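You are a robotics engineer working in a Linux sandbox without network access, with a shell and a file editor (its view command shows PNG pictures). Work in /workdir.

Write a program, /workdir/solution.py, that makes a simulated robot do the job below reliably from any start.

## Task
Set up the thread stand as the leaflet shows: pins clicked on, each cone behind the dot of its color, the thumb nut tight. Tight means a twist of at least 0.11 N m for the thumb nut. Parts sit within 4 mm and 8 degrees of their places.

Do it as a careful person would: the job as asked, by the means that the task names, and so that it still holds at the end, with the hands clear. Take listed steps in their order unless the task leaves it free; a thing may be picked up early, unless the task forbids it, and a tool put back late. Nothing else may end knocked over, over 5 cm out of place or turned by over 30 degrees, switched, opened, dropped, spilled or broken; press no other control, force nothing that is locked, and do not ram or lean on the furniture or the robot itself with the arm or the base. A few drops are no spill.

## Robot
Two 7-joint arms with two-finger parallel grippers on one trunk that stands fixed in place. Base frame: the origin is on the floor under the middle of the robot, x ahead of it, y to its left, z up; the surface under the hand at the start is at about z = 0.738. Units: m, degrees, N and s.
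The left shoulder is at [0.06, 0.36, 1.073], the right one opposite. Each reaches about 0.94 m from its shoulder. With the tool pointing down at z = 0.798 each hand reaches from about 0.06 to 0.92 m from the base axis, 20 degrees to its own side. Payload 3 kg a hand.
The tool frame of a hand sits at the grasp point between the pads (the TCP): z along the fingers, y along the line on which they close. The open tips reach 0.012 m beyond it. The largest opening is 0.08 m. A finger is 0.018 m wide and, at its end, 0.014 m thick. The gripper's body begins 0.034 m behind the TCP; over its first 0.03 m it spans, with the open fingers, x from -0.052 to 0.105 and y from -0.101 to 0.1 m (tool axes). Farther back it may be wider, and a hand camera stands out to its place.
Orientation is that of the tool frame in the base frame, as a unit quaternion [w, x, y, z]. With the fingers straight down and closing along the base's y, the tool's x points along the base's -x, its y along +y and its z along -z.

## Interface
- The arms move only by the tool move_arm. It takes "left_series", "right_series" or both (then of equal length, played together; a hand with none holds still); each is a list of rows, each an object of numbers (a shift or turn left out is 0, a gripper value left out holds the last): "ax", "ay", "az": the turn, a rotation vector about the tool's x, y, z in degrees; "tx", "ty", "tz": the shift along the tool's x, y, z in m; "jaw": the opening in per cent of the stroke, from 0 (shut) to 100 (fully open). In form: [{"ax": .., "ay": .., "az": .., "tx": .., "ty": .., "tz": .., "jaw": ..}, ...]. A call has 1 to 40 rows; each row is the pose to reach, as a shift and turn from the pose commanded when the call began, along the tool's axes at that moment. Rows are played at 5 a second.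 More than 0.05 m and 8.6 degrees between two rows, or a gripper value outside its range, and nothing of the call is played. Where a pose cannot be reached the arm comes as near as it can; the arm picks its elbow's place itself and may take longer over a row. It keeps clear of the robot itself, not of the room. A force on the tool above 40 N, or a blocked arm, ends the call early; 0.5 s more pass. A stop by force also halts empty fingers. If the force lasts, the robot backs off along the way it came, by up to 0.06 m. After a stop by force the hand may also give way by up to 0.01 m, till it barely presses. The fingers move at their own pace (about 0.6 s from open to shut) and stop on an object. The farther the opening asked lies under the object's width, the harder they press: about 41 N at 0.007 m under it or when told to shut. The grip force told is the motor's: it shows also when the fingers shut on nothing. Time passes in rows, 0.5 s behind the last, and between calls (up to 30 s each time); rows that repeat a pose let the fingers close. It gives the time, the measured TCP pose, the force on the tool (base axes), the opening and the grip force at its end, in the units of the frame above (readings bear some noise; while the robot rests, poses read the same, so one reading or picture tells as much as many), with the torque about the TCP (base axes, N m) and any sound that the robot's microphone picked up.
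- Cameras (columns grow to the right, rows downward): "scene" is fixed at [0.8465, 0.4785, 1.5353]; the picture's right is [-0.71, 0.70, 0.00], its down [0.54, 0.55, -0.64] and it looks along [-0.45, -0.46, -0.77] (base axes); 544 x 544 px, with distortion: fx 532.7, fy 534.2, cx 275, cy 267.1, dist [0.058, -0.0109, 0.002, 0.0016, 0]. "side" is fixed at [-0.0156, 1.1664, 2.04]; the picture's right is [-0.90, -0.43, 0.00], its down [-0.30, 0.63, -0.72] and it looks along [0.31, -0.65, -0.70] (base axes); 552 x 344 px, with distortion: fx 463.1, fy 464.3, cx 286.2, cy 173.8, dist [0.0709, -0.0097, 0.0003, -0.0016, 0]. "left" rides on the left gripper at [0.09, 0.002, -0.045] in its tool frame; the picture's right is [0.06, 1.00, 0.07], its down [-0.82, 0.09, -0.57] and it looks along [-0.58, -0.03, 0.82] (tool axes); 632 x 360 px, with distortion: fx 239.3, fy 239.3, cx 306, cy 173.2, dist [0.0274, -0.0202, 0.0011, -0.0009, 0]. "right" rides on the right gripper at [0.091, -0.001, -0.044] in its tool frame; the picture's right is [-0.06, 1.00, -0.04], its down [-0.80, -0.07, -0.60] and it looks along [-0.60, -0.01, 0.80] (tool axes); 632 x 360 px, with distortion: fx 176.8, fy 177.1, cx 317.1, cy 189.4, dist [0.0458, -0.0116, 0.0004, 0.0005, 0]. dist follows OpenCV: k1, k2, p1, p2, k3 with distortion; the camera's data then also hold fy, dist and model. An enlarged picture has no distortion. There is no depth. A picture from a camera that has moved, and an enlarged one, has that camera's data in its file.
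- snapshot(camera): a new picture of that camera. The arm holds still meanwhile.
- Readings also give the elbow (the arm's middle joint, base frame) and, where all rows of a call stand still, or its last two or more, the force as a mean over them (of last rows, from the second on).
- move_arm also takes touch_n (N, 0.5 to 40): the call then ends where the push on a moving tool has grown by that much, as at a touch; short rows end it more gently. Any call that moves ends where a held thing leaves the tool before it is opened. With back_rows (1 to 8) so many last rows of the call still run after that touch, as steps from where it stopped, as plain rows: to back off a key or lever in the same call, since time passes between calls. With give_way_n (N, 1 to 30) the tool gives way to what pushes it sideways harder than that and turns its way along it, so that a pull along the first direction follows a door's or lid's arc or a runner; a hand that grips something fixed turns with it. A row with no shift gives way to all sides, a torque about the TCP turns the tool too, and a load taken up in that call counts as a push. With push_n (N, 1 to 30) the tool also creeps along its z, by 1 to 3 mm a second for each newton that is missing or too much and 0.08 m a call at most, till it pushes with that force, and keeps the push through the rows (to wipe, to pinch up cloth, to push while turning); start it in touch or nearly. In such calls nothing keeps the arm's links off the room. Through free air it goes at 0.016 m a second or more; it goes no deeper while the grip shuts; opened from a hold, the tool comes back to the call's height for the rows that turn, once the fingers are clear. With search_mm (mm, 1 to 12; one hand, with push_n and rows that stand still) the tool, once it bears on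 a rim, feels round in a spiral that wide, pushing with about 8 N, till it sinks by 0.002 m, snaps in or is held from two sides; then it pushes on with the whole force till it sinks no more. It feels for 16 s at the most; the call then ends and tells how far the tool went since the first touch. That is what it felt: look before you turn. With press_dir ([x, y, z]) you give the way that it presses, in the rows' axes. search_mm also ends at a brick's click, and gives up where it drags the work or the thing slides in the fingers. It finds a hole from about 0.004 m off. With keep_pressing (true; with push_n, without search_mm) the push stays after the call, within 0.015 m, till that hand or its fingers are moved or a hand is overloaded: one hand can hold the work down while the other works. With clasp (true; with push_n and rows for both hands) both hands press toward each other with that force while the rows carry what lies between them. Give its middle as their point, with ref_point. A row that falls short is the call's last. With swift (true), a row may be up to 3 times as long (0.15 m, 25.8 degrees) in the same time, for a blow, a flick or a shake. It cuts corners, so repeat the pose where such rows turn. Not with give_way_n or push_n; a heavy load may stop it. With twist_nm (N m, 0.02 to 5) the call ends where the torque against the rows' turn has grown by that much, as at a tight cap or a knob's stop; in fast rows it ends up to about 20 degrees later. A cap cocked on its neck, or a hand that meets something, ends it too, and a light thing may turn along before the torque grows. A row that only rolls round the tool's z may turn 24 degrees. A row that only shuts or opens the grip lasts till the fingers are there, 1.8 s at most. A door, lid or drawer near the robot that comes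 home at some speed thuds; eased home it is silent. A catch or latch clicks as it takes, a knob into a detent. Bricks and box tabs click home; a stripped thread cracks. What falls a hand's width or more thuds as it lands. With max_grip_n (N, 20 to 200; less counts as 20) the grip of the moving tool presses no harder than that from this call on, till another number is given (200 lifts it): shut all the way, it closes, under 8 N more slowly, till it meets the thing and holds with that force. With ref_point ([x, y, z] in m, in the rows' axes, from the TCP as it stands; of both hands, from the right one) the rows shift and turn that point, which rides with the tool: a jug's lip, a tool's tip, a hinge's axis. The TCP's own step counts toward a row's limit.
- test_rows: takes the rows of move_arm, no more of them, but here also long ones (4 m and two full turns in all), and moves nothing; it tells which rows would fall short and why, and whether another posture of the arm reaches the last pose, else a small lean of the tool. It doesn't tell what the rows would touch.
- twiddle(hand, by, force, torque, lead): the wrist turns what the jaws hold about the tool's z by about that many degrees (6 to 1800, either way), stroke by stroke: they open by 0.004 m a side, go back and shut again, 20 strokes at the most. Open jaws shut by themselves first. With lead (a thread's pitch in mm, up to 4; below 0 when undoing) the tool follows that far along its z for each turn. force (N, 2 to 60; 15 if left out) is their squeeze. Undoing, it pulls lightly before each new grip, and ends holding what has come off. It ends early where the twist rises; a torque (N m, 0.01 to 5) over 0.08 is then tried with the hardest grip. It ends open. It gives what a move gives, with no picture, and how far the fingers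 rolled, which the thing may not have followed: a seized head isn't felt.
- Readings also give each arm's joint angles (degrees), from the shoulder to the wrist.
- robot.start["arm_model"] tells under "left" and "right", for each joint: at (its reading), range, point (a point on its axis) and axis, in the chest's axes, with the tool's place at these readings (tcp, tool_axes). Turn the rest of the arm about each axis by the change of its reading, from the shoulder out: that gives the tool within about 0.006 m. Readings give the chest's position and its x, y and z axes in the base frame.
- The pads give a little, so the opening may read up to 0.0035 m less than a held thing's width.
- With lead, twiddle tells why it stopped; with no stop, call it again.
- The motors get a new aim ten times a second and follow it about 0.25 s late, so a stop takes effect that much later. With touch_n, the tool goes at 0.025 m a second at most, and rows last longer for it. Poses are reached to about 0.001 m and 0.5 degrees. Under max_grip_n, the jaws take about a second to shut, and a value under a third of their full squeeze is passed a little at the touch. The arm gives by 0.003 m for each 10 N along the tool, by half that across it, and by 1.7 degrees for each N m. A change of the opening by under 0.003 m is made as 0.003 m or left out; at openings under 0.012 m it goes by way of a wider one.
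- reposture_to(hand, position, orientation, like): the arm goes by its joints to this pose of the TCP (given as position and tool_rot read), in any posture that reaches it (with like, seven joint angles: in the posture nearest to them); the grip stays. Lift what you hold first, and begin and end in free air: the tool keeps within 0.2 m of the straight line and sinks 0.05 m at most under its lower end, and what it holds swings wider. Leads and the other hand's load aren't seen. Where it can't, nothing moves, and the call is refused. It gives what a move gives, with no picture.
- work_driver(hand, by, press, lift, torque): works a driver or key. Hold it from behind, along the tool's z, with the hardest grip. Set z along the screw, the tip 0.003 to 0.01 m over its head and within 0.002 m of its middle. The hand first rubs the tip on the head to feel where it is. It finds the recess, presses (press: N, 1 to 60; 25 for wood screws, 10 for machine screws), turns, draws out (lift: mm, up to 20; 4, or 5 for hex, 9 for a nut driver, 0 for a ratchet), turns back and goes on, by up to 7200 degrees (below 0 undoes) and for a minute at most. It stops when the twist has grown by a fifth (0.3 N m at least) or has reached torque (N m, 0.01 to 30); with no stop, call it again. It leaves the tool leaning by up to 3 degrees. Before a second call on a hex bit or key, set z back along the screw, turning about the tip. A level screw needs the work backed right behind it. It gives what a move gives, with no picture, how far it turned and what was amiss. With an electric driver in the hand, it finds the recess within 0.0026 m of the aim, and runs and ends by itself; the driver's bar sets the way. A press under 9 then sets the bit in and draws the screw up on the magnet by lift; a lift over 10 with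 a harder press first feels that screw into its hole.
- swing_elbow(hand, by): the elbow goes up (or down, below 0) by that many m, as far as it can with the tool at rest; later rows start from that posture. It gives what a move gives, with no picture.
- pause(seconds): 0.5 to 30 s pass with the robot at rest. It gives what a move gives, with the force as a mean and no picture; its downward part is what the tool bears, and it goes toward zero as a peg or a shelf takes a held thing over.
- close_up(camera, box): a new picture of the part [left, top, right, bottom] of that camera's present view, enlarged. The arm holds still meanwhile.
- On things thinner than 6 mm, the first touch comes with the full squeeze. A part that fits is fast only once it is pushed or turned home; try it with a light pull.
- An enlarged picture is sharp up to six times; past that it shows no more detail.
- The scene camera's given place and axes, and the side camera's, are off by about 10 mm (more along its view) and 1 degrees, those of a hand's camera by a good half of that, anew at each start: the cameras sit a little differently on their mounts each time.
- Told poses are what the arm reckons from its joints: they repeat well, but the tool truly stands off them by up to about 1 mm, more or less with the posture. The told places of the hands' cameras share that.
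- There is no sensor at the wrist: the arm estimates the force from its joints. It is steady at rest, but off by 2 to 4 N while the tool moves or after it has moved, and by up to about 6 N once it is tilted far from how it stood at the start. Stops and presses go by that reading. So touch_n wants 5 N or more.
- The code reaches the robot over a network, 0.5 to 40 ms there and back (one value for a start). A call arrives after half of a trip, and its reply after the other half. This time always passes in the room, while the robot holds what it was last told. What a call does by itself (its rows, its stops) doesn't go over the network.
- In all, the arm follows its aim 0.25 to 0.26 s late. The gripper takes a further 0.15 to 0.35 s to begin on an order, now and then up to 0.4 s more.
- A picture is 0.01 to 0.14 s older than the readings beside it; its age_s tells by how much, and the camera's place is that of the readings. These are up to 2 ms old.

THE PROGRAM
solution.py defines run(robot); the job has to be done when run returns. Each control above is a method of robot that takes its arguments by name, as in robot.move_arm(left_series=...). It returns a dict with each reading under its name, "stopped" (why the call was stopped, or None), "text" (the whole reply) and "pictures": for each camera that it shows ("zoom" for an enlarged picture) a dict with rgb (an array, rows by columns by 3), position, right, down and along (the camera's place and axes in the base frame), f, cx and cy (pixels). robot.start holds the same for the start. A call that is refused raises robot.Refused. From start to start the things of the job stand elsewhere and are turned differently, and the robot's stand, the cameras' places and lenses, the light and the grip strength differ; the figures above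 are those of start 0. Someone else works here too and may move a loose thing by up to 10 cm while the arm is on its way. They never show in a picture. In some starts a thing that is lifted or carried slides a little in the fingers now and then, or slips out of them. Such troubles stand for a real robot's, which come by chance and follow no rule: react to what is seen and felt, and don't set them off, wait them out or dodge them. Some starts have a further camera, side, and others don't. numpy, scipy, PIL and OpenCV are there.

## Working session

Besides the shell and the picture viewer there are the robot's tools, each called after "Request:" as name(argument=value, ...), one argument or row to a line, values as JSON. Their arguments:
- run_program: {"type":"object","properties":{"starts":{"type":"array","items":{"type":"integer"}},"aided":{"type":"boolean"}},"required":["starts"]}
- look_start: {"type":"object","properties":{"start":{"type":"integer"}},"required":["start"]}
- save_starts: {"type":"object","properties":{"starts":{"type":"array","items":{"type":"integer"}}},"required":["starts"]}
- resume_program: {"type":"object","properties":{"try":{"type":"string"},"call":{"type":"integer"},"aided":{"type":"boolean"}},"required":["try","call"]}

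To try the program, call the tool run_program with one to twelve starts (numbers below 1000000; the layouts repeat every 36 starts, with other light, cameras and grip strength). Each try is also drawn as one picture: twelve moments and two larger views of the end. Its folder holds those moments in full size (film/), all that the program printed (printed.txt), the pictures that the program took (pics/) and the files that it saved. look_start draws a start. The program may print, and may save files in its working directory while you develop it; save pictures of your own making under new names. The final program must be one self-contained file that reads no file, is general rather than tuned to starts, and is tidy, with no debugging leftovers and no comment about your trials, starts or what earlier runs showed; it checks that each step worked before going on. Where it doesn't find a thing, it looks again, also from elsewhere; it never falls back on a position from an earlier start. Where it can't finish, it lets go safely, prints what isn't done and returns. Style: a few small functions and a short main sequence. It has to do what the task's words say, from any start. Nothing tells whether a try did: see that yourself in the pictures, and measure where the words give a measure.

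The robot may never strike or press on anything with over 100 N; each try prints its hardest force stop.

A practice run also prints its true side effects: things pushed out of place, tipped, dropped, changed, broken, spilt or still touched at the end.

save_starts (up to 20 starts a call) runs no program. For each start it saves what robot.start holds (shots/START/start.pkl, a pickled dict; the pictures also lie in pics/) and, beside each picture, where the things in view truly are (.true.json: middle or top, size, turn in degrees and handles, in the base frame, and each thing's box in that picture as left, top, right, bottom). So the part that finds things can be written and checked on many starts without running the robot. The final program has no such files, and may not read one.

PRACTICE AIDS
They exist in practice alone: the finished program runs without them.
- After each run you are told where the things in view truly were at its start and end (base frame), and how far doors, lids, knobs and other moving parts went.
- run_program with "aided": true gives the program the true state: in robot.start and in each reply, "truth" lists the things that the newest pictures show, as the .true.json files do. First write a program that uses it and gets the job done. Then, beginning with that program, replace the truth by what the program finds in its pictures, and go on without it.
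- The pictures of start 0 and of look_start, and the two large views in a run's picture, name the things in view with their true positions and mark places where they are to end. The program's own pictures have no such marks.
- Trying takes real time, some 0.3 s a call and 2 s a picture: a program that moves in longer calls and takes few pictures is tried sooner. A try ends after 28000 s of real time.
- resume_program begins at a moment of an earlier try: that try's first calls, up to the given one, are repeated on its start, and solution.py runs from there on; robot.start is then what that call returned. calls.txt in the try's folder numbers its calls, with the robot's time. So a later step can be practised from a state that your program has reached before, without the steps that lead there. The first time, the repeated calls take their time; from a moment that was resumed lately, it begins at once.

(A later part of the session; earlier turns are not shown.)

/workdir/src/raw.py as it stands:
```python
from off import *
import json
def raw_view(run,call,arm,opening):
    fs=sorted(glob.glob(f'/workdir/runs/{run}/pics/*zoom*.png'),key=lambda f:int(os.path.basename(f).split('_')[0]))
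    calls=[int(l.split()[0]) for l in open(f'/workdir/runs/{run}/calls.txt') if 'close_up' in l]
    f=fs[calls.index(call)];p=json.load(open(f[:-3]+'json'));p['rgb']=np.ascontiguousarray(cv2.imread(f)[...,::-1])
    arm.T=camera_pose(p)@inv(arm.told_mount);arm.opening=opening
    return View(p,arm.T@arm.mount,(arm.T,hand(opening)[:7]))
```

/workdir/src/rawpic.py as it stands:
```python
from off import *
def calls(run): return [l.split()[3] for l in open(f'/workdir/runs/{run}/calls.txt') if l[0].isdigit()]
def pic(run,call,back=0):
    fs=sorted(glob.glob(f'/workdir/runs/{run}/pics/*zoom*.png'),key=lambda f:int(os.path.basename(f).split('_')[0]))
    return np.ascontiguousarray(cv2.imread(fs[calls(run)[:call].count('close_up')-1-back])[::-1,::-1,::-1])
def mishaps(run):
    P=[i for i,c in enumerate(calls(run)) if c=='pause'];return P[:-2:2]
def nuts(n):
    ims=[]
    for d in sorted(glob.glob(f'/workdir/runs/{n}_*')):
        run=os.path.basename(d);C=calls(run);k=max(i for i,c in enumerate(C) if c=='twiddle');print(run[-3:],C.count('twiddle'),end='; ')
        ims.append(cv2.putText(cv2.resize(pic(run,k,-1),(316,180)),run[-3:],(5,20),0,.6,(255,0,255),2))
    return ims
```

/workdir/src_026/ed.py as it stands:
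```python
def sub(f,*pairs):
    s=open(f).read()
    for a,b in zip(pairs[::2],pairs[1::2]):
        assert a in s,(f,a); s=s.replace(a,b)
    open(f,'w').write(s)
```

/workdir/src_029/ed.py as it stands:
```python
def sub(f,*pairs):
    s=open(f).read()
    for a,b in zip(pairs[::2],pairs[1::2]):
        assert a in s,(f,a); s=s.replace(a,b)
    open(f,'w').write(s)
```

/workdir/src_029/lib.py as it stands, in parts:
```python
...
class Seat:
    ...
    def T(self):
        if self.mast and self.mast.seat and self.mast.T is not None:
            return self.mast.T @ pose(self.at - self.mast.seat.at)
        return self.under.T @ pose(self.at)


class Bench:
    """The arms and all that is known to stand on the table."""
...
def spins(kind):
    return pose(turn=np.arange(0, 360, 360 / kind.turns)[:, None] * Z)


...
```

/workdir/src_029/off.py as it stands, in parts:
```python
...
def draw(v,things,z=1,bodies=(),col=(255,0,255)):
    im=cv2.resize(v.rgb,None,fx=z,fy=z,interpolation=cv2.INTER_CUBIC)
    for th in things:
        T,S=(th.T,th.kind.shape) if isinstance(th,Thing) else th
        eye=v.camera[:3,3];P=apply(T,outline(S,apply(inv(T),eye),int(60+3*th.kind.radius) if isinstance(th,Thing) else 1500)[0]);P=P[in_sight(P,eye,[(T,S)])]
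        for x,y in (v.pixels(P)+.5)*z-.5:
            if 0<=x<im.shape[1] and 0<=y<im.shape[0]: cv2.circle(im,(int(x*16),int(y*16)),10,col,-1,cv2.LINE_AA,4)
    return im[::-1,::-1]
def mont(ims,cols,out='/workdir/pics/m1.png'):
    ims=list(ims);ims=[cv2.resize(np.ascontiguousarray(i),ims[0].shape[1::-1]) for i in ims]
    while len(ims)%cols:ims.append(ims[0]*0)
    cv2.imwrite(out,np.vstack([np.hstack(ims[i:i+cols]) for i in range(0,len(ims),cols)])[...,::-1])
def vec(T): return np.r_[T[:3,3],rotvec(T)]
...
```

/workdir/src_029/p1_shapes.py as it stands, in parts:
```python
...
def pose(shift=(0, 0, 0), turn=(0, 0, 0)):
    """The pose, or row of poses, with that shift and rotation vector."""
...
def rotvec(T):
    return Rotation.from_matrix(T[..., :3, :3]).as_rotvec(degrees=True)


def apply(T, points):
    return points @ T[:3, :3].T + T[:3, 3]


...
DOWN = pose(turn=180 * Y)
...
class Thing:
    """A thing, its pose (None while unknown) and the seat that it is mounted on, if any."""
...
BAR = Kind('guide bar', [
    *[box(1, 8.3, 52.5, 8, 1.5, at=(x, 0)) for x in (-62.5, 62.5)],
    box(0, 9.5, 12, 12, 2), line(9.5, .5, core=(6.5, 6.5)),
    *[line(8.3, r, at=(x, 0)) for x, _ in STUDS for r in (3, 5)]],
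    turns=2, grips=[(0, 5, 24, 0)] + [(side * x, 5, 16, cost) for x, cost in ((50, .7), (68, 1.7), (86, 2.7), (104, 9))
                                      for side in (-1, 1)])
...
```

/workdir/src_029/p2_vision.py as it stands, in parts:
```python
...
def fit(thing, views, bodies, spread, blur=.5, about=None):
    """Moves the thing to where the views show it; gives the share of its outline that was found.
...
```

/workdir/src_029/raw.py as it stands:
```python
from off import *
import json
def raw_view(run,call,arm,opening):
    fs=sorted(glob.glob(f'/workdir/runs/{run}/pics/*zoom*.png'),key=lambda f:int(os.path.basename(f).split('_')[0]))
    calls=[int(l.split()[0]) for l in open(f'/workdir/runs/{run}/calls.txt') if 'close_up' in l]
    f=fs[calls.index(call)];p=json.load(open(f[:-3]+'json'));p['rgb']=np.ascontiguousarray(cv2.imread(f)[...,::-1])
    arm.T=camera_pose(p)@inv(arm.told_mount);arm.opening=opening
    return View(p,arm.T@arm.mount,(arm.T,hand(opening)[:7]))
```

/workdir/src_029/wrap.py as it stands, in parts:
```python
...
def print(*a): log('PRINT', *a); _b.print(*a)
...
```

```bash
cd /workdir && sed -n 880,1323p solution.py
```

```text
    able = np.flatnonzero(free > 1.5)
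    if len(able):
        joints, strain = arm.solve(np.r_[poses[able], raised(poses[able], lift)])
        _, axes, pivots = arm.chain(joints)
        strain = strain.reshape(2, -1).max(0)
        for k, worst, axis, elbow, wrist in zip(able, strain, axes[:, 5], pivots[:, ELBOW], pivots[:, WRIST]):
            forearm = wrist + np.array([55 * axis, -55 * axis, (elbow - wrist) / 3])
            if forearm[:, 2].min() > bench.floor + 75 and cdist(forearm, cloud).min() > 80:
                cost[k] = worst + 15 / free[k]
    across = (abs(poses[:, 1, 3] - arm.shoulder[1]) - 400).clip(0)
    return cost + across / 100 + 2.5 * abs(poses[:, 2, 0]) + 20 * abs(poses[:, 2, 1])


def grips(bench, thing, cloud, steepest=180):
    """The ways to pick the thing up, as plans without a seat; those that have failed come dearer."""
    kind, arms = thing.kind, sorted(bench.workers, key=lambda arm: norm(arm.shoulder - thing.middle))
    if arm := bench.carrier(thing):
        yield Plan(0, thing, arm, arm.grip, round(arm.opening) + 9)
        return
    leans = [lean for lean in LEANS if abs(lean) <= steepest]
    for lean, (x, z, width, cost), arm in product(leans, kind.grips, arms):
        plain = pose([x, 0, z]) @ DOWN @ pose(turn=lean * Y)
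        poses = thing.T @ spins(kind) @ plain
        rise = (thing.corners[:, 2].min() + 1.5 - lowest(hand(width + 11)[:6], poses)).clip(0)
        poses[:, 2, 3] += rise
        poses, cost = poses[rise < 12], cost + rise[rise < 12] / 5
        for tried, T in bench.failures:
            cost += 6 * (arm is tried) * (norm(poses - T, axis=(1, 2)) < 5) * (poses[:, :3, 0] @ T[:3, 0] > .9)
        for opening, dearer in ((width + 11, 0), (width + 6, 4)):
            if len(poses) and clearance(hand(opening), plain, kind.skin) > 2:
                total = cost + dearer + effort(bench, arm, poses, opening, cloud, HOVER)
                if total.min() < np.inf:
                    yield Plan(total.min(), thing, arm, inv(thing.T) @ poses[total.argmin()], opening)
                    break


def plan_move(bench, thing, seats, cloud, ways=None):
    """An easy way to bring the thing to one of the seats in one grip, or None."""
    plans, turns = [], spins(thing.kind)
    for way in grips(bench, thing, cloud, 60) if ways is None else ways:
        poses = np.concatenate([raised(seat.T, seat.drop) @ turns @ way.grip for seat in seats])
        cost = way.cost + effort(bench, way.arm, poses, way.opening, cloud, seats[0].entry + 25)
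        if seats[0].under is bench.base or thing.T[2, 2] < .9:
            cost[poses[:, 2, 0] > .75] = np.inf       # the hand would hide the seat from its camera
        if thing.kind is NUT and seats[0].mast:
            cost[poses[:, 2, 2] > -.995] = np.inf     # the wrist turns it about the tool's own axis
        if cost.min() < np.inf:
            seat, turn = divmod(cost.argmin(), len(turns))
            plans.append(way._replace(cost=cost.min(), seat=seats[seat], spin=turns[turn]))
        if cost.min() < 4 + len(plans) / 2:
            break
    return cheapest(plans)


def free_spots(bench, thing, tilt):
    """Unlike places on the mat where the thing can rest at that tilt, the roomiest first."""
    kind, rest = thing.kind, resting(thing.kind, tilt)
    places = np.mgrid[-360:361:20, -200:201:20, :360:15 if tilt or kind is BAR else 360].reshape(3, -1).T
    poses = raised(bench.base.T, -PLATE) @ pose(places * (X + Y), places * Z) @ rest
    marks = kind.skin[::len(kind.skin) // 20]
    prints = marks @ poses[:, :2, :3].swapaxes(1, 2) + poses[:, None, :2, 3]
    apart = KDTree(np.r_[bench.cloud(thing), bench.supports][:, :2]).query(prints, distance_upper_bound=80)[0]
    inside = -(prints @ bench.mat.equations[:, :2].T + bench.mat.equations[:, 2]).max(2)
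    room = np.minimum(apart, inside + 35).min(1).clip(0, 80)
    traits, chosen = np.c_[places[:, :2] * (.6 if tilt else 1), 70 * poses[:, :2, 1]], []
    for k in np.argsort(norm(places[:, :2], axis=1) / 10 - room):
        if room[k] > 18 and (norm(traits[chosen] - traits[k], axis=1) > 45).all():
            chosen.append(k)
            yield Seat(kind, Thing(kind, poses[k]))


def plan_relay(bench, thing, seats, later):
    """A way to set the thing down where it can be taken on to a seat, past the `later` obstacles; or None.

    It is stood up if that can be done; else it is laid so that it can be mounted or stood up next.
    """
    cloud, stands = bench.cloud(thing), list(islice(free_spots(bench, thing, 0), 60))
    options = [(stands, seats, 75)]
    if thing.T[2, 2] < .9:
        lairs = list(islice(free_spots(bench, thing, thing.kind.rests[-1]), 150))
        options = [(stands, seats, 60), (lairs, seats, 180), (lairs, stands[::5], 180)]
    for spots, goals, steepest in options:
        ways, plans = sorted(grips(bench, thing, cloud, steepest), key=lambda way: way.cost)[:16], []
        for spot in spots:
            there = len(plans) < 4 and plan_move(bench, thing, [spot], cloud, ways)
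            if there and (onward := plan_move(bench, spot.under, goals, later)):
                plans.append(there._replace(cost=there.cost + onward.cost))
        if plans:
            return cheapest(plans)
    return None


def later_cloud(bench, kind, seats):
    """What will be in the way when the turn of these seats has come."""
    filled = list(takewhile(lambda seat: seat.kind is not kind, bench.seats))
    filled += [seat for seat in bench.seats if seat.kind is kind and seat not in seats]
    left = [thing for thing in bench.known() if thing.kind not in {kind, *(seat.kind for seat in filled)}]
    return obstacles(filled + left)


# ---------------------------------------------------------------- handling a part

NUDGES = [(0, 0), (1.3, 0), (-1.3, 0), (0, 1.3), (0, -1.3), (2.6, 0), (-2.6, 0)]     # across and along the jaws
# How far a load may have sunk and swung in the fingers, and how much better it must then fit the picture.
SLIDES = [(0, 0, .06), (9, 0, .1), (18, 0, .15), (4, 18, .25), (4, -18, .25)]


def is_seated(thing, seat):
    if thing.T is None:
        return False
    off = inv(seat.T) @ thing.T
    slack = 4 + seat.entry * Z * (thing.kind is NUT)
    return norm((apply(off, thing.kind.middle) - thing.kind.middle) / slack) < 1 and off[2, 2] > np.cos(np.radians(7))


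def approach(bench, arm, goal, hover, thing):
    """Comes down to hover over the goal; gives two views of the thing, taken on the way."""
    heights = hover + np.array([70, 40, 20, 0])
    high = heights[np.isfinite(arm.solve([raised(goal, height) for height in heights])[1]).argmax()]
    travel(bench, arm, raised(goal, high), goal)
    far = arm.look(thing.corners)
    if not arm.move(raised(goal, hover), step=20):
        raise Trouble(f'the hand was stopped over the {thing.kind.name}')
    return [far, arm.look(thing.corners)]


def lower(arm, *poses):
    """Goes down to the last pose or to a touch, slowly at the end; gives the way that is left."""
    path = [arm.T, *between([arm.T, *poses], 5)]
    arm.move(*path[1:-2], *between(path[-3:], 2), touch_n=9)
    return (arm.T - poses[-1])[2, 3]


def check_grip(bench, arm):
    """Sees how the load sits in the fingers; it may have slid down or swung between them."""
    thing, bodies, snug = arm.load, bench.bodies(arm.load), (.7, .7, .7, .5, 1.5, .5)
    view = arm.look(np.r_[thing.corners, thing.corners - 12 * Z])
    if arm.opening < 3:
        raise Trouble(f'the {thing.kind.name} slipped out of the fingers')
    best = Thing(thing.kind, arm.T @ inv(arm.grip))
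    fit(best, [view], bodies, snug, .4, arm.T)
    for sunk, swung, margin in SLIDES:
        guess = Thing(thing.kind, raised(arm.T @ pose(turn=swung * Y), -sunk) @ inv(arm.grip))
        fit(guess, [view], bodies, (4, .5, 4, .5, 8, .5), 1, arm.T)
        if fit(guess, [view], bodies, snug, .4, arm.T) > max(best.support + margin, .5):
            best = guess
    if best.support > SEEN / 2:
        thing.T, arm.grip = best.T, inv(best.T) @ arm.T


def square_to_block(bench, mast, views):
    """Plans on the mast turned toward the middle of its play, as it wedges in its block at the end of it."""
    block = Thing(BLOCK, mast.T)
    if fit(block, views, bench.bodies(*bench.all(BLOCK)), (1, 1, 1, .3, .3, 4)) > SEEN:
        mast.T = mast.T @ pose(turn=rotvec(inv(mast.T) @ block.T) * Z * .6)


def take(bench, plan):
    """Picks the thing up, if it still is where it was."""
    arm, thing = plan.arm, plan.thing
    arm.jaws(plan.opening)
    before, views = thing.T, approach(bench, arm, thing.T @ plan.grip, HOVER, thing)
    seen = refit(bench, thing, views[1:]) and refit(bench, thing, views, .8, .4)
    if not seen or norm(apply(thing.T - before, thing.kind.middle)) > 5:
        thing.T = None
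        raise Trouble(f'the {thing.kind.name} has been moved')
    if thing.kind in MASTS:
        square_to_block(bench, thing, views)
    goal = thing.T @ plan.grip
    if lower(arm, goal @ pose(15 * goal[2, :3] * (X + Z)), goal) > 8:
        raise Trouble(f'the hand met something at the {thing.kind.name}')
    arm.jaws(0)
    if arm.opening < max(plan.opening - 15, 3):
        raise Trouble(f'the fingers missed the {thing.kind.name}')
    arm.load, arm.grip, thing.seat = thing, inv(thing.T) @ arm.T, None
    if not arm.move(raised(arm.T, HOVER), step=5, touch_n=13):
        arm.jaws(0)
        if arm.opening > 3:
            lower(arm, goal)
            let_go(arm, plan.opening)
        raise Trouble(f'the {thing.kind.name} did not come up')
    check_grip(bench, arm)


def click(arm):
    """Presses the held pin down, harder and harder; tells whether it was heard to snap on."""
    for force in (8, 15, 24, 30):
        if not arm.snaps:
            arm.press(force)
    if not arm.snaps:
        arm.move(raised(arm.T, -1.7))
    arm.press(2)
    return arm.snaps > 0


def pin_lean(bench, seat, views):
    """How far aside the tip of this seat's pin stands; a pin has some play on its stud."""
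    pin = min(bench.all(PIN), key=lambda pin: norm(pin.seat.at - seat.at))
    pin.T = pin.seat.T
    seen = fit(pin, views, bench.bodies(pin), (1.5, 1.5, .3, 2, 2, 1), .4) > SEEN
    return apply(pin.T - pin.seat.T, 80 * Z) * (X + Y) * seen


def insert(bench, plan, views):
    """Lowers the load onto its seat, feeling round for it if need be; tells whether it went on."""
    arm, seat = plan.arm, plan.seat
    arm.snaps, mounting = 0, seat.under is bench.base
    sideways, rim = np.array([unit(np.cross(arm.T[:3, 1], Z)), arm.T[:3, 1]]), 9
    aside = pose(pin_lean(bench, seat, views)) if mounting and seat.kind is HOLDER else pose()
    for nudge in pose(NUDGES @ sideways):
        check_grip(bench, arm)
        goal = nudge @ seat.T @ plan.spin @ arm.grip
        lower(arm, aside @ raised(goal, seat.entry + 6))
        left = lower(arm, aside @ raised(goal, .7 * seat.entry + 4), raised(goal, seat.drop))
        if mounting and seat.kind is PIN:
            rim = max(rim, min(left, 13))
            if left < rim - 1.7 and click(arm):
                return True
        elif left < (6 if mounting else 13):
            return True
        arm.move(aside @ raised(goal, max(seat.entry, left) + 12), step=8)
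    return False


def tighten(bench, plan):
    """Turns the held nut down its thread until it bears on the bar and takes the twist."""
    arm, nut, seat = plan.arm, plan.thing, plan.seat
    arm.press(5)
    arm.load, nut.seat, hold = None, seat, arm.T[2, 3] - nut.T[2, 3]
    centre = arm.T[:2, 3]
    for torque in (.3, .3, .3, .3, .25, .25, .2, .2, .2, .2):
        firm = arm.twiddle(720, torque) and arm.twiddle(90, .2)
        seen = fit(nut, [arm.look(nut.corners)], bench.bodies(nut), (.5, .5, 2, .5, .5, .5), .4) > SEEN
        if not seen:
            raise Trouble('the thumb nut has come off')
        if firm and nut.T[2, 3] < seat.T[2, 3] + 1:
            bench.tight = True
            return
        if firm:
            arm.twiddle(-300, torque)
        arm.move(pose([*centre, nut.T[2, 3] + hold], rotvec(upright(arm.T @ DOWN))) @ DOWN)
    raise Trouble('the thumb nut does not get tight')


def let_go(arm, opening):
    arm.load = None
    arm.jaws(opening)
    arm.move(raised(arm.T, 75), step=15)


def follow_mast(bench, arm, mast, views):
    """Fits the mast, also in views from both sides, as the bar may hide it; tells whether it was seen."""
    over, views = arm.T, list(views)
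    for side in pose(np.outer((40, -40), bench.base.T[:3, 1])) @ over:
        if clearance(hand(round(arm.opening)), side, bench.cloud(arm.load)) > 15 and arm.move(side, step=20):
            views.append(arm.look(mast.corners))
    arm.move(over, step=20)
    seen = fit(mast, views, bench.bodies(mast), (1, 1, 1, .3, .3, 1.5), .4) > .75 * SEEN
    return seen


def put(bench, plan):
    """Brings the load to its seat, lets go and looks whether it sits there."""
    arm, thing, seat = plan.arm, plan.thing, plan.seat
    goal, target, mounting = seat.T @ plan.spin @ arm.grip, seat.mast or seat.under, seat.under is bench.base
    views = []
    if mounting and thing.kind in MASTS and goal[2, 0] < -.6:       # leaning this far, the camera looks past the seat
        views = [arm.look(target.corners) for _ in tour(bench, arm, viewpoints(bench, arm, target.middle, 3, 30, .6))]
    views += approach(bench, arm, goal, seat.entry + 25, target)
    if mounting and not (follow_mast(bench, arm, seat.mast, views) if seat.mast else follow_base(bench, views)):
        raise Trouble('the stand has been moved')
    if not insert(bench, plan, views):
        raise Trouble(f'the {thing.kind.name} does not go on')
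    if thing.kind is NUT and seat.mast:
        tighten(bench, plan)
    let_go(arm, plan.opening)
    thing.T = seat.T
    seen = refit(bench, thing, [arm.look(thing.corners)], 1 if mounting else 2.5, .5)
    if not seen:
        raise Trouble(f'the {thing.kind.name} is not where it was put')
    if mounting and is_seated(thing, seat):
        thing.seat = seat


# ---------------------------------------------------------------- the job

def seats_for(bench, thing):
    """The free seats that suit the thing; a cone's is behind the dot of its colour."""
    seats = [seat for seat in bench.seats if seat.kind is thing.kind]
    if thing.kind is CONE:
        cones = [cone for cone in bench.all(CONE) if cone.colour is not None]
        unlike = cdist([cone.colour for cone in cones], [seat.colour for seat in seats], 'sqeuclidean')
        return [seats[linear_sum_assignment(unlike)[1][cones.index(thing)]]]
    return [seat for seat in seats if seat in (thing.seat, *bench.free_seats())]


def future(bench, thing):
    """The task of mounting the thing, as it will be when its turn comes."""
    seats = seats_for(bench, thing)
    return bench, thing, seats, later_cloud(bench, thing.kind, seats)


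def plan_easiest(bench, things):
    """A move that mounts one of the things, or brings it to where it can be mounted from; or None."""
    tasks = [(bench, thing, seats_for(bench, thing), bench.cloud(thing)) for thing in things]
    plan = cheapest(plan_move(*task) for task in tasks)
    if plan and plan.cost < 14:
        return plan
    return cheapest([plan, first(plan_relay(*task) for task in tasks)])


def plan_room(bench, thing, parts):
    """A move that clears one of these parts away from beside the thing; or None."""
    def distance(part):
        return cdist(obstacles([part])[:, :2], obstacles([thing])[:, :2]).min()

    for part in sorted(parts, key=distance):
        if distance(part) < 100 and not part.cleared and (plan := plan_relay(*future(bench, part))):
            part.cleared = True
            return plan
    return None


def next_moves(bench, kind):
    """Moves toward mounting this kind of part, the most pressing first; None for those that cannot be made.

    What is still held after a mishap is set down for a fresh grip; what would get shut in later is moved now.
    """
    held = [arm.load for arm in bench.arms if arm.load]
    loose = held or [thing for thing in bench.known() if thing.kind.grips and not thing.seat]
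    due, others = [thing for thing in loose if thing.kind is kind], [thing for thing in loose if thing.kind is not kind]
    topmost = [part for part in bench.known(*bench.covered())
               if part.seat and part.kind not in (PIN, HOLDER) and not held]
    for thing in held or others:
        if held or not plan_move(*future(bench, thing)):
            yield plan_relay(*future(bench, thing)) or plan_room(bench, thing, topmost)
    full = later_cloud(bench, kind, [])
    yield plan_easiest(bench, [thing for thing in due if all(way.cost > 12 for way in grips(bench, thing, full))])
    yield plan_easiest(bench, due)
    for thing in due:
        yield plan_room(bench, thing, others) or plan_room(bench, thing, topmost)


def back_off(bench, arm):
    """Lifts the hand off the work, with its load if it still has it."""
    arm.read(arm.robot.pause(seconds=.5))
    if arm.opening < 3:
        arm.load = None
    if not arm.load:
        arm.jaws(min(arm.opening + 6, 80))
    if arm.T[2, 3] < bench.ceiling:
        arm.move(raised(arm.T, 75), step=12)


def recover(bench):
    for arm in bench.arms:
        back_off(bench, arm)
    survey(bench)


def advance(bench):
    """Makes the next move, if any is left."""
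    for seat in bench.free_seats()[:1]:
        if not (plan := first(next_moves(bench, seat.kind))):
            raise Trouble(f'the next {seat.kind.name} cannot be found or reached')
        bench.failures.append((plan.arm, plan.thing.T @ plan.grip))
        if not plan.arm.load:
            take(bench, plan)
        put(bench, plan)
        bench.failures.pop()


def assemble(bench):
    """Mounts all parts in the leaflet's order, taking up the work anew after each mishap."""
    mishaps = 0
    for _ in range(70):
        try:
            if mishaps:
                recover(bench)
            advance(bench)
            if not bench.free_seats():
                return
            mishaps = 0
        except (Trouble, bench.robot.Refused) as trouble:
            mishaps += 1
            if mishaps > 8:
                raise
            print(f'{trouble}; looking again')
    raise Trouble('the parts do not stay in their places')


def straighten(bench):
    """Turns the bar, which the nut has dragged round within its play, along the base again."""
    bar, = bench.all(BAR)
    for _ in range(3):
        along = Thing(BAR, bench.base.T @ pose(bar.seat.at, -2 * Z))
        along.T[:3, 3] = bar.T[:3, 3]
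        plan = cheapest(way for way in grips(bench, along, bench.cloud(bar), 15) if abs(way.grip[0, 3]) > 30)
        if not plan:
            break
        arm, goal = plan.arm, along.T @ plan.grip
        arm.jaws(70)
        travel(bench, arm, raised(goal, HOVER), goal)
        if lower(arm, goal) < 4:
            arm.jaws(13)
        let_go(arm, 50)
        seen = fit(along, [arm.look(bar.corners)], bench.bodies(bar), (2, 2, 1, .5, .5, 4)) > SEEN
        bar.T = along.T
        if seen and abs(rotvec(inv(bench.base.T) @ bar.T)[2] + 2) < 2.5:
            return
    raise Trouble('the guide bar does not stay along the base')


def withdraw(bench):
    """Sets down what the hands still hold and takes them clear of the work."""
    for arm in sorted(bench.arms, key=lambda arm: arm.T[2, 3]):
        with suppress(Trouble, bench.robot.Refused):
            back_off(bench, arm)
            if thing := arm.load:
                tilts = {0, thing.kind.rests[-1]}
                spots = [spot for tilt in tilts for spot in islice(free_spots(bench, thing, tilt), 20)]
                if plan := plan_move(bench, thing, spots, bench.cloud(thing)):
                    put(bench, plan)
        with suppress(Trouble, bench.robot.Refused):
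            travel(bench, arm, arm.home)


def report(bench):
    for seat in bench.free_seats():
        print(f'Not done: {seat.kind.name} not mounted')
    if not bench.tight:
        print('Not done: the thumb nut is not tight')


def run(robot):
    bench = Bench(robot)
    try:
        get_bearings(bench)
        assemble(bench)
        straighten(bench)
    except Exception as trouble:    # whatever went wrong, the hands have to let go and withdraw
        print(f'Giving up: {trouble}')
    withdraw(bench)
    report(bench)
```

```bash
cd /workdir && ls && ls src && cat final.sh && ls tries 2>/dev/null | tail -15; cat rawpic.py; cat raw.py; cat ed.py
```

```text
__pycache__
build.sh
dev
final.sh
final_026.py
final_029.py
mont.py
pics
runs
shots
solution.py
src
src_014
src_021
src_023
src_024
src_026
src_029
start0
tru.py
a.py
balk.py
cal.pkl
cal2.pkl
drop.py
drops.sh
ed.py
exp.py
fails.py
fumble.py
g.py
gather.py
lg.sh
lib.py
moves.py
off.py
oldgrip.py
p1_shapes.py
p2_vision.py
p2b_search.py
p3_arm.py
p4_bench.py
p5_find.py
p6_plan.py
p7_job.py
raw.py
rawpic.py
rep.py
resume.py
sim.py
simall.sh
sq.sh
stop.py
t1.py
t2.py
t3.py
t4.py
t5.py
t6.py
t7.py
t8.py
t9.py
why.py
wrap.py
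#!/bin/bash
export LC_ALL=C; cd /workdir/src; cat p[0-9]*.py > lib.py
grep -v -E '^\s*log\(|# log$' lib.py > ../solution.py; python -m py_compile ../solution.pycat: rawpic.py: No such file or directory
cat: raw.py: No such file or directory
cat: ed.py: No such file or directory
```

```bash
cd /workdir && ls runs | tail -14; cat src/rawpic.py; cat src/raw.py; cat src/ed.py; ls runs/029_start256 | head; cat runs/029_start256/printed.txt; wc -l runs/029_start256/calls.txt
```

```text
028_start135
028_start137
029_start249
029_start250
029_start251
029_start252
029_start253
029_start254
029_start255
029_start256
029_start257
029_start258
029_start259
029_start260
from off import *
def calls(run): return [l.split()[3] for l in open(f'/workdir/runs/{run}/calls.txt') if l[0].isdigit()]
def pic(run,call,back=0):
    fs=sorted(glob.glob(f'/workdir/runs/{run}/pics/*zoom*.png'),key=lambda f:int(os.path.basename(f).split('_')[0]))
    return np.ascontiguousarray(cv2.imread(fs[calls(run)[:call].count('close_up')-1-back])[::-1,::-1,::-1])
def mishaps(run):
    P=[i for i,c in enumerate(calls(run)) if c=='pause'];return P[:-2:2]
def nuts(n):
    ims=[]
    for d in sorted(glob.glob(f'/workdir/runs/{n}_*')):
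        run=os.path.basename(d);C=calls(run);k=max(i for i,c in enumerate(C) if c=='twiddle');print(run[-3:],C.count('twiddle'),end='; ')
        ims.append(cv2.putText(cv2.resize(pic(run,k,-1),(316,180)),run[-3:],(5,20),0,.6,(255,0,255),2))
    return ims
from off import *
import json
def raw_view(run,call,arm,opening):
    fs=sorted(glob.glob(f'/workdir/runs/{run}/pics/*zoom*.png'),key=lambda f:int(os.path.basename(f).split('_')[0]))
    calls=[int(l.split()[0]) for l in open(f'/workdir/runs/{run}/calls.txt') if 'close_up' in l]
    f=fs[calls.index(call)];p=json.load(open(f[:-3]+'json'));p['rgb']=np.ascontiguousarray(cv2.imread(f)[...,::-1])
    arm.T=camera_pose(p)@inv(arm.told_mount);arm.opening=opening
    return View(p,arm.T@arm.mount,(arm.T,hand(opening)[:7]))
def sub(f,*pairs):
    s=open(f).read()
    for a,b in zip(pairs[::2],pairs[1::2]):
        assert a in s,(f,a); s=s.replace(a,b)
    open(f,'w').write(s)
calls.txt
film
film.png
pics
printed.txt
solution.py
the pin is not where it was put; looking again
the holder has been moved; looking again
the cone did not come up; looking again
the guide bar is not where it was put; looking again
964 runs/029_start256/calls.txt
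```

```bash
cd /workdir/src && cat off.py | head -60; python - <<'E'
from rawpic import *
run='029_start256'
m=mishaps(run);print(m)
L=[l.rstrip() for l in open(f'/workdir/runs/{run}/calls.txt') if l[0].isdigit()]
for l in L[m[-1]-36:m[-1]+1]: print(l[:170])
E
```

```text
import sys,pickle,glob,time,re,os
sys.path.insert(0,'/workdir/src')
from lib import *
import lib
np.set_printoptions(suppress=True,precision=2,linewidth=200)
def views(run,idx=None):
    out=[];f=open(f'/workdir/runs/{run}/views.pkl','rb')
    while True:
        try:d=pickle.load(f)
        except Exception:return out
        v=View.__new__(View);v.__dict__.update(d);v.n=len(out)
        if idx is None or v.n in idx: v.rgb=cv2.imdecode(d['jpg'],1)
        out.append(v)
def tags(run,tag):
    return [(int(m[0]),m[1]) for m in re.findall(r'\|v(\d+)\] '+tag+r' (\w+)',open(f'/workdir/runs/{run}/log.txt').read())]
KINDS={'base':BASE,'spool pin':PIN,'holder':HOLDER,'thread cone':CONE,'lower':LOWER,'upper':UPPER,'bar':BAR}
def truth(s):
    import json
    T={}
    for f in glob.glob(f'/workdir/shots/{s}/pics/*.true.json'):
        for t in json.load(open(f))['things']: T[(t['name'],tuple(t['centre']))]=t
    return things_of(T.values())
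def things_of(L):
    out=[]
    for t in L:
        k=[v for n,v in KINDS.items() if n in t['name']]
        if not k: continue
        th=Thing(k[0],pose(np.array(t['centre'])*1000,t['yaw']*Z)@pose(turn=t['tilt']*Y)@pose(-(2 if k[0] is BASE else t['size'][2]*500)*Z));th.name=t['name'];th.tilt=t['tilt'];out.append(th)
    return out
def draw(v,things,z=1,bodies=(),col=(255,0,255)):
    im=cv2.resize(v.rgb,None,fx=z,fy=z,interpolation=cv2.INTER_CUBIC)
    for th in things:
        T,S=(th.T,th.kind.shape) if isinstance(th,Thing) else th
        eye=v.camera[:3,3];P=apply(T,outline(S,apply(inv(T),eye),int(60+3*th.kind.radius) if isinstance(th,Thing) else 1500)[0]);P=P[in_sight(P,eye,[(T,S)])]
        for x,y in (v.pixels(P)+.5)*z-.5:
            if 0<=x<im.shape[1] and 0<=y<im.shape[0]: cv2.circle(im,(int(x*16),int(y*16)),10,col,-1,cv2.LINE_AA,4)
    return im[::-1,::-1]
def mont(ims,cols,out='/workdir/pics/m1.png'):
    ims=list(ims);ims=[cv2.resize(np.ascontiguousarray(i),ims[0].shape[1::-1]) for i in ims]
    while len(ims)%cols:ims.append(ims[0]*0)
    cv2.imwrite(out,np.vstack([np.hstack(ims[i:i+cols]) for i in range(0,len(ims),cols)])[...,::-1])
def vec(T): return np.r_[T[:3,3],rotvec(T)]
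def top(b,extra=(),size=620,sc=.62):
    im=np.full((size*2//3,size,3),255,'u1');c=b.base.T[:2,3]
    px=lambda P:np.int32(np.c_[size/2-(P[:,1]-c[1])*sc,size/3-(P[:,0]-c[0])*sc])
    for T,S,col in [(t.T,t.kind.shape,(0,0,0)) for t in b.known()]+[(T,S,(255,0,0)) for T,S in extra]:
        for r in rings(S,16): cv2.polylines(im,[cv2.convexHull(px(apply(T,r.reshape(-1,3))))],True,col,1,cv2.LINE_AA)
    if hasattr(b,'mat'): cv2.polylines(im,[cv2.convexHull(px(b.mat.points))],True,(0,160,0),1)
    return im
NAMES={k.name:k for k in(BASE,PIN,HOLDER,CONE,LOWER,UPPER,BAR,NUT,BLOCK,LEAFLET)}
lib.log=lambda *a:None
def bench_at(run,call=None):
    fs=sorted(glob.glob(f'/workdir/runs/{run}/scene_*.pkl'),key=lambda f:int(re.search(r'_(\d+).pkl',f)[1]))
    sc=pickle.load(open(fs[0] if call is None else f'/workdir/runs/{run}/scene_{call}.pkl','rb'))
    class R: start=pickle.load(open(f'/workdir/runs/{run}/start.pkl','rb'))
    b=Bench(R);b.floor=sc['floor'];b.mat=ConvexHull(sc['mat']);b.supports=sc['supports']
    for t,(n,T,s),k in zip(b.things,sc['things'],sc['seat']): t.T,t.support,t.seat=T,s,None if k is None else b.seats[k]
    for t,c in zip(b.things+b.seats,sc['colours']): t.colour=c
    for a in b.arms:
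        if a.side in sc['mounts']: a.mount=sc['mounts'][a.side];b.workers.append(a)
[287, 393, 612, 810]
775 1224.5 s close_up
776 1226.2 s move_arm
777 1226.2 s close_up
778 1227.5 s move_arm
779 1227.7 s close_up
780 1230.7 s move_arm
781 1233.6 s move_arm
782 1234.5 s move_arm
783 1236.6 s move_arm
784 1236.6 s close_up
785 1239.2 s move_arm
786 1239.2 s test_rows
787 1243.5 s move_arm
788 1243.5 s close_up
789 1245.2 s move_arm
790 1245.2 s close_up
791 1249.3 s move_arm
792 1250.5 s move_arm
793 1253.6 s move_arm
794 1253.6 s close_up
795 1254.2 s test_rows
796 1257.4 s move_arm
797 1257.4 s close_up
798 1259.1 s move_arm
799 1259.1 s close_up
800 1260.6 s move_arm
801 1260.6 s close_up
802 1262.3 s move_arm
803 1262.3 s close_up
804 1263.7 s move_arm
805 1263.8 s close_up
806 1267.0 s move_arm
807 1269.9 s move_arm
808 1270.8 s move_arm
809 1272.9 s move_arm
810 1272.9 s close_up
811 1274.0 s pause
```

```bash
cd /workdir/src && python - <<'E'
from rawpic import *
run='029_start256'
mont([cv2.putText(cv2.resize(pic(run,c),(474,270)),str(c),(5,20),0,.6,(255,0,255),2) for c in (788,790,794,797,799,801,803,805,810)],3)
E
```

```text
(no output)
```

View /workdir/pics/m1.png

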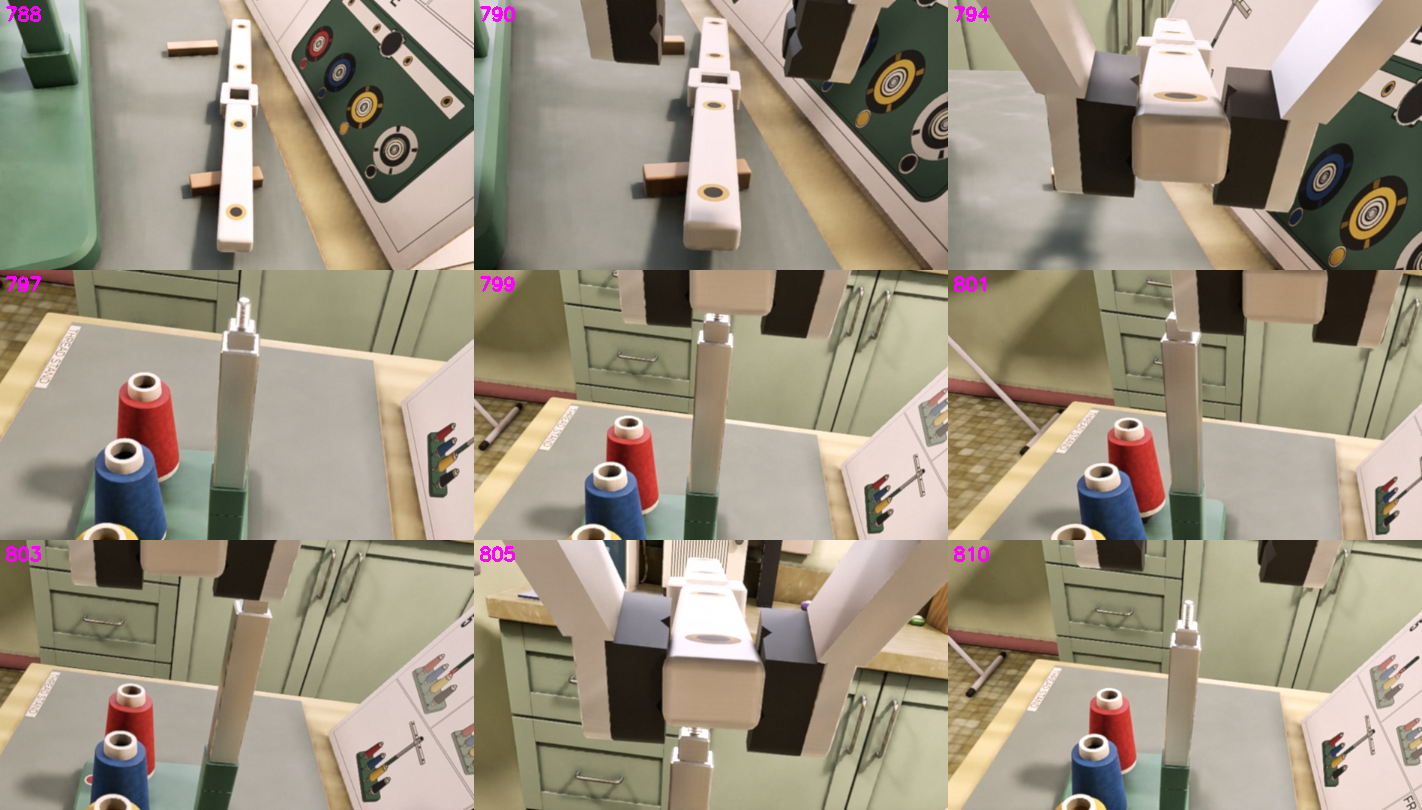

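```bash
cd /workdir/src && grep -n "def check_grip" -A22 p7_job.py; ls ../shots | tr '\n' ' '; ls ../runs/029_start256/pics | head -8
```

```text
36:def check_grip(bench, arm):
37-    """Sees how the load sits in the fingers; it may have slid down or swung between them."""
38-    thing, bodies, snug = arm.load, bench.bodies(arm.load), (.7, .7, .7, .5, 1.5, .5)
39-    view = arm.look(np.r_[thing.corners, thing.corners - 12 * Z])
40-    if arm.opening < 3:
41-        raise Trouble(f'the {thing.kind.name} slipped out of the fingers')
42-    best = Thing(thing.kind, arm.T @ inv(arm.grip))
43-    fit(best, [view], bodies, snug, .4, arm.T)
44-    for sunk, swung, margin in SLIDES:
45-        guess = Thing(thing.kind, raised(arm.T @ pose(turn=swung * Y), -sunk) @ inv(arm.grip))
46-        fit(guess, [view], bodies, (4, .5, 4, .5, 8, .5), 1, arm.T)
47-        if fit(guess, [view], bodies, snug, .4, arm.T) > max(best.support + margin, .5):
48-            best = guess
49-    log('grip', [round(best.support, 2)], (inv(arm.T) @ best.T @ arm.grip)[:3, 3], rotvec(inv(arm.T) @ best.T @ arm.grip), arm.opening)
50-    if best.support > SEEN / 2:
51-        thing.T, arm.grip = best.T, inv(best.T) @ arm.T
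52-
53-
54-def square_to_block(bench, mast, views):
55-    """Plans on the mast turned toward the middle of its play, as it wedges in its block at the end of it."""
56-    block = Thing(BLOCK, mast.T)
57-    if fit(block, views, bench.bodies(*bench.all(BLOCK)), (1, 1, 1, .3, .3, 4)) > SEEN:
58-        mast.T = mast.T @ pose(turn=rotvec(inv(mast.T) @ block.T) * Z * .6)
0 1 10 11 12 13 14 15 16 17 18 19 2 20 21 22 23 24 25 26 27 28 29 3 30 31 32 33 34 35 4 41 5 59 6 7 77 8 9 000_left.json
000_left.png
000_right.json
000_right.png
000_scene.json
000_scene.png
000_side.json
000_side.png
```

Request:
save_starts(
  starts=[256],
)

```text
shots/256: start.pkl, pics/000_scene.true.json, pics/000_right.true.json, pics/000_left.true.json, pics/000_side.true.json
```

```bash
cd /workdir/src && cat > b1.py <<'E'
from raw import *
run='029_start256'
class R: start=pickle.load(open('/workdir/shots/256/start.pkl','rb'))
b=Bench(R)
for arm in b.arms:
    v=raw_view(run,794,arm,14);print(arm.side,vec(arm.T),arm.T[:3,2],arm.T[:3,1])
E
python b1.py
```

```text
left [ 706.2  -152.74  819.46  -50.91  159.76    3.07] [ 0.19  0.1  -0.98] [-0.58  0.82 -0.03]
right [ 713.   -151.32  822.02  -45.61  162.33    7.73] [ 0.16  0.14 -0.98] [-0.52  0.85  0.03]
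```

```bash
cd /workdir/src && cat > b1.py <<'E'
from raw import *
run='029_start256'
class R: start=pickle.load(open('/workdir/shots/256/start.pkl','rb'))
b=Bench(R)
ims=[]
for arm in b.arms:
  for c in (794,805):
    v=raw_view(run,c,arm,14)
    res=[]
    for x,lean,z in product((50,68,86),range(-45,46,9),(0,5,10)):
        g=pose([x,0,z])@DOWN@pose(turn=lean*Y)
        for s in spins(BAR):
            for gg in (g,pose([-x,0,z])@DOWN@pose(turn=lean*Y)):
                t=Thing(BAR,arm.T@inv(gg))
                if apply(inv(arm.T),t.middle)[0]>0: continue
                fit(t,[v],[],(4,1,4,1,8,1),1,arm.T);fit(t,[v],[],(.7,.7,.7,.5,1.5,.5),.4,arm.T)
                res.append((t.support,t))
            break
    res.sort(key=lambda r:-r[0])
    print(arm.side,c,arm.T[:3,1])
    for s,t in res[:4]: print('  ',round(s,2),(inv(t.T)@arm.T)[:3,3],rotvec(inv(DOWN)@inv(t.T)@arm.T),'tilt',t.T[:3,2], t.T[:3,3])
    ims.append(draw(v,[res[0][1]])[...,:])
mont(ims,2)
E
python b1.py
```

```text
left 794 [-0.58  0.82 -0.03]
   0.69 [-76.64   4.35   4.48] [  0.39 -27.15  -0.24] tilt [0.2  0.16 0.97] [ 768.83 -115.    795.68]
   0.62 [-87.61   5.25   1.92] [  0.95 -24.3   -2.75] tilt [0.17 0.12 0.98] [ 781.18 -111.62  799.61]
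   0.58 [-69.62   1.48   0.79] [  0.93 -23.66  -2.14] tilt [0.16 0.12 0.98] [ 764.22 -116.99  805.11]
   0.54 [-49.38   5.4   -7.49] [  1.02 -25.22  -0.59] tilt [0.18 0.14 0.97] [ 750.3  -128.96  815.86]
left 805 [-0.8   0.6  -0.08]
   0.77 [-59.8    4.29   2.66] [  3.14 -25.22  -0.7 ] tilt [0.09 0.16 0.98] [ 702.16  -41.74 1000.55]
   0.73 [-75.39   4.32   2.43] [  2.56 -25.06  -0.73] tilt [0.08 0.16 0.98] [711.73 -29.65 998.25]
   0.69 [-59.23   4.3    2.51] [  3.05 -25.05  -0.72] tilt [0.09 0.16 0.98] [ 701.89  -42.16 1000.99]
   0.65 [-50.68   2.05   2.46] [  1.89 -25.06  -1.66] tilt [0.07 0.17 0.98] [ 695.79  -48.13 1002.58]
right 794 [-0.52  0.85  0.03]
   0.77 [-56.12   1.97   5.52] [  3.24 -25.34   1.78] tilt [0.24 0.05 0.97] [ 757.81 -122.22  803.89]
   0.63 [-50.96   0.34  11.88] [  0.41 -31.49   0.32] tilt [0.3  0.14 0.94] [ 750.07 -127.26  794.01]
   0.59 [-60.42   1.88   4.06] [  0.66 -22.01   2.25] tilt [0.16 0.06 0.98] [ 762.57 -119.56  807.76]
   0.52 [-56.7   -0.03  11.93] [ -0.31 -31.57  -0.08] tilt [0.3  0.15 0.94] [ 754.75 -124.64  791.99]
right 805 [-0.77  0.64 -0.01]
   0.89 [-74.65   1.79   6.57] [  0.52 -25.56   2.7 ] tilt [0.11 0.15 0.98] [714.28 -25.76 996.45]
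   0.68 [-74.64   1.21  -2.23] [ -0.47 -23.72   1.01] tilt [0.08 0.13 0.99] [ 716.8   -25.31 1007.5 ]
   0.68 [-68.3    2.21   4.36] [ -0.48 -21.85   1.98] tilt [0.06 0.11 0.99] [ 712.49  -30.57 1004.16]
   0.54 [-48.73   1.07  -7.08] [  0.64 -52.55   1.01] tilt [0.39 0.47 0.79] [696.93 -49.36 992.58]
```

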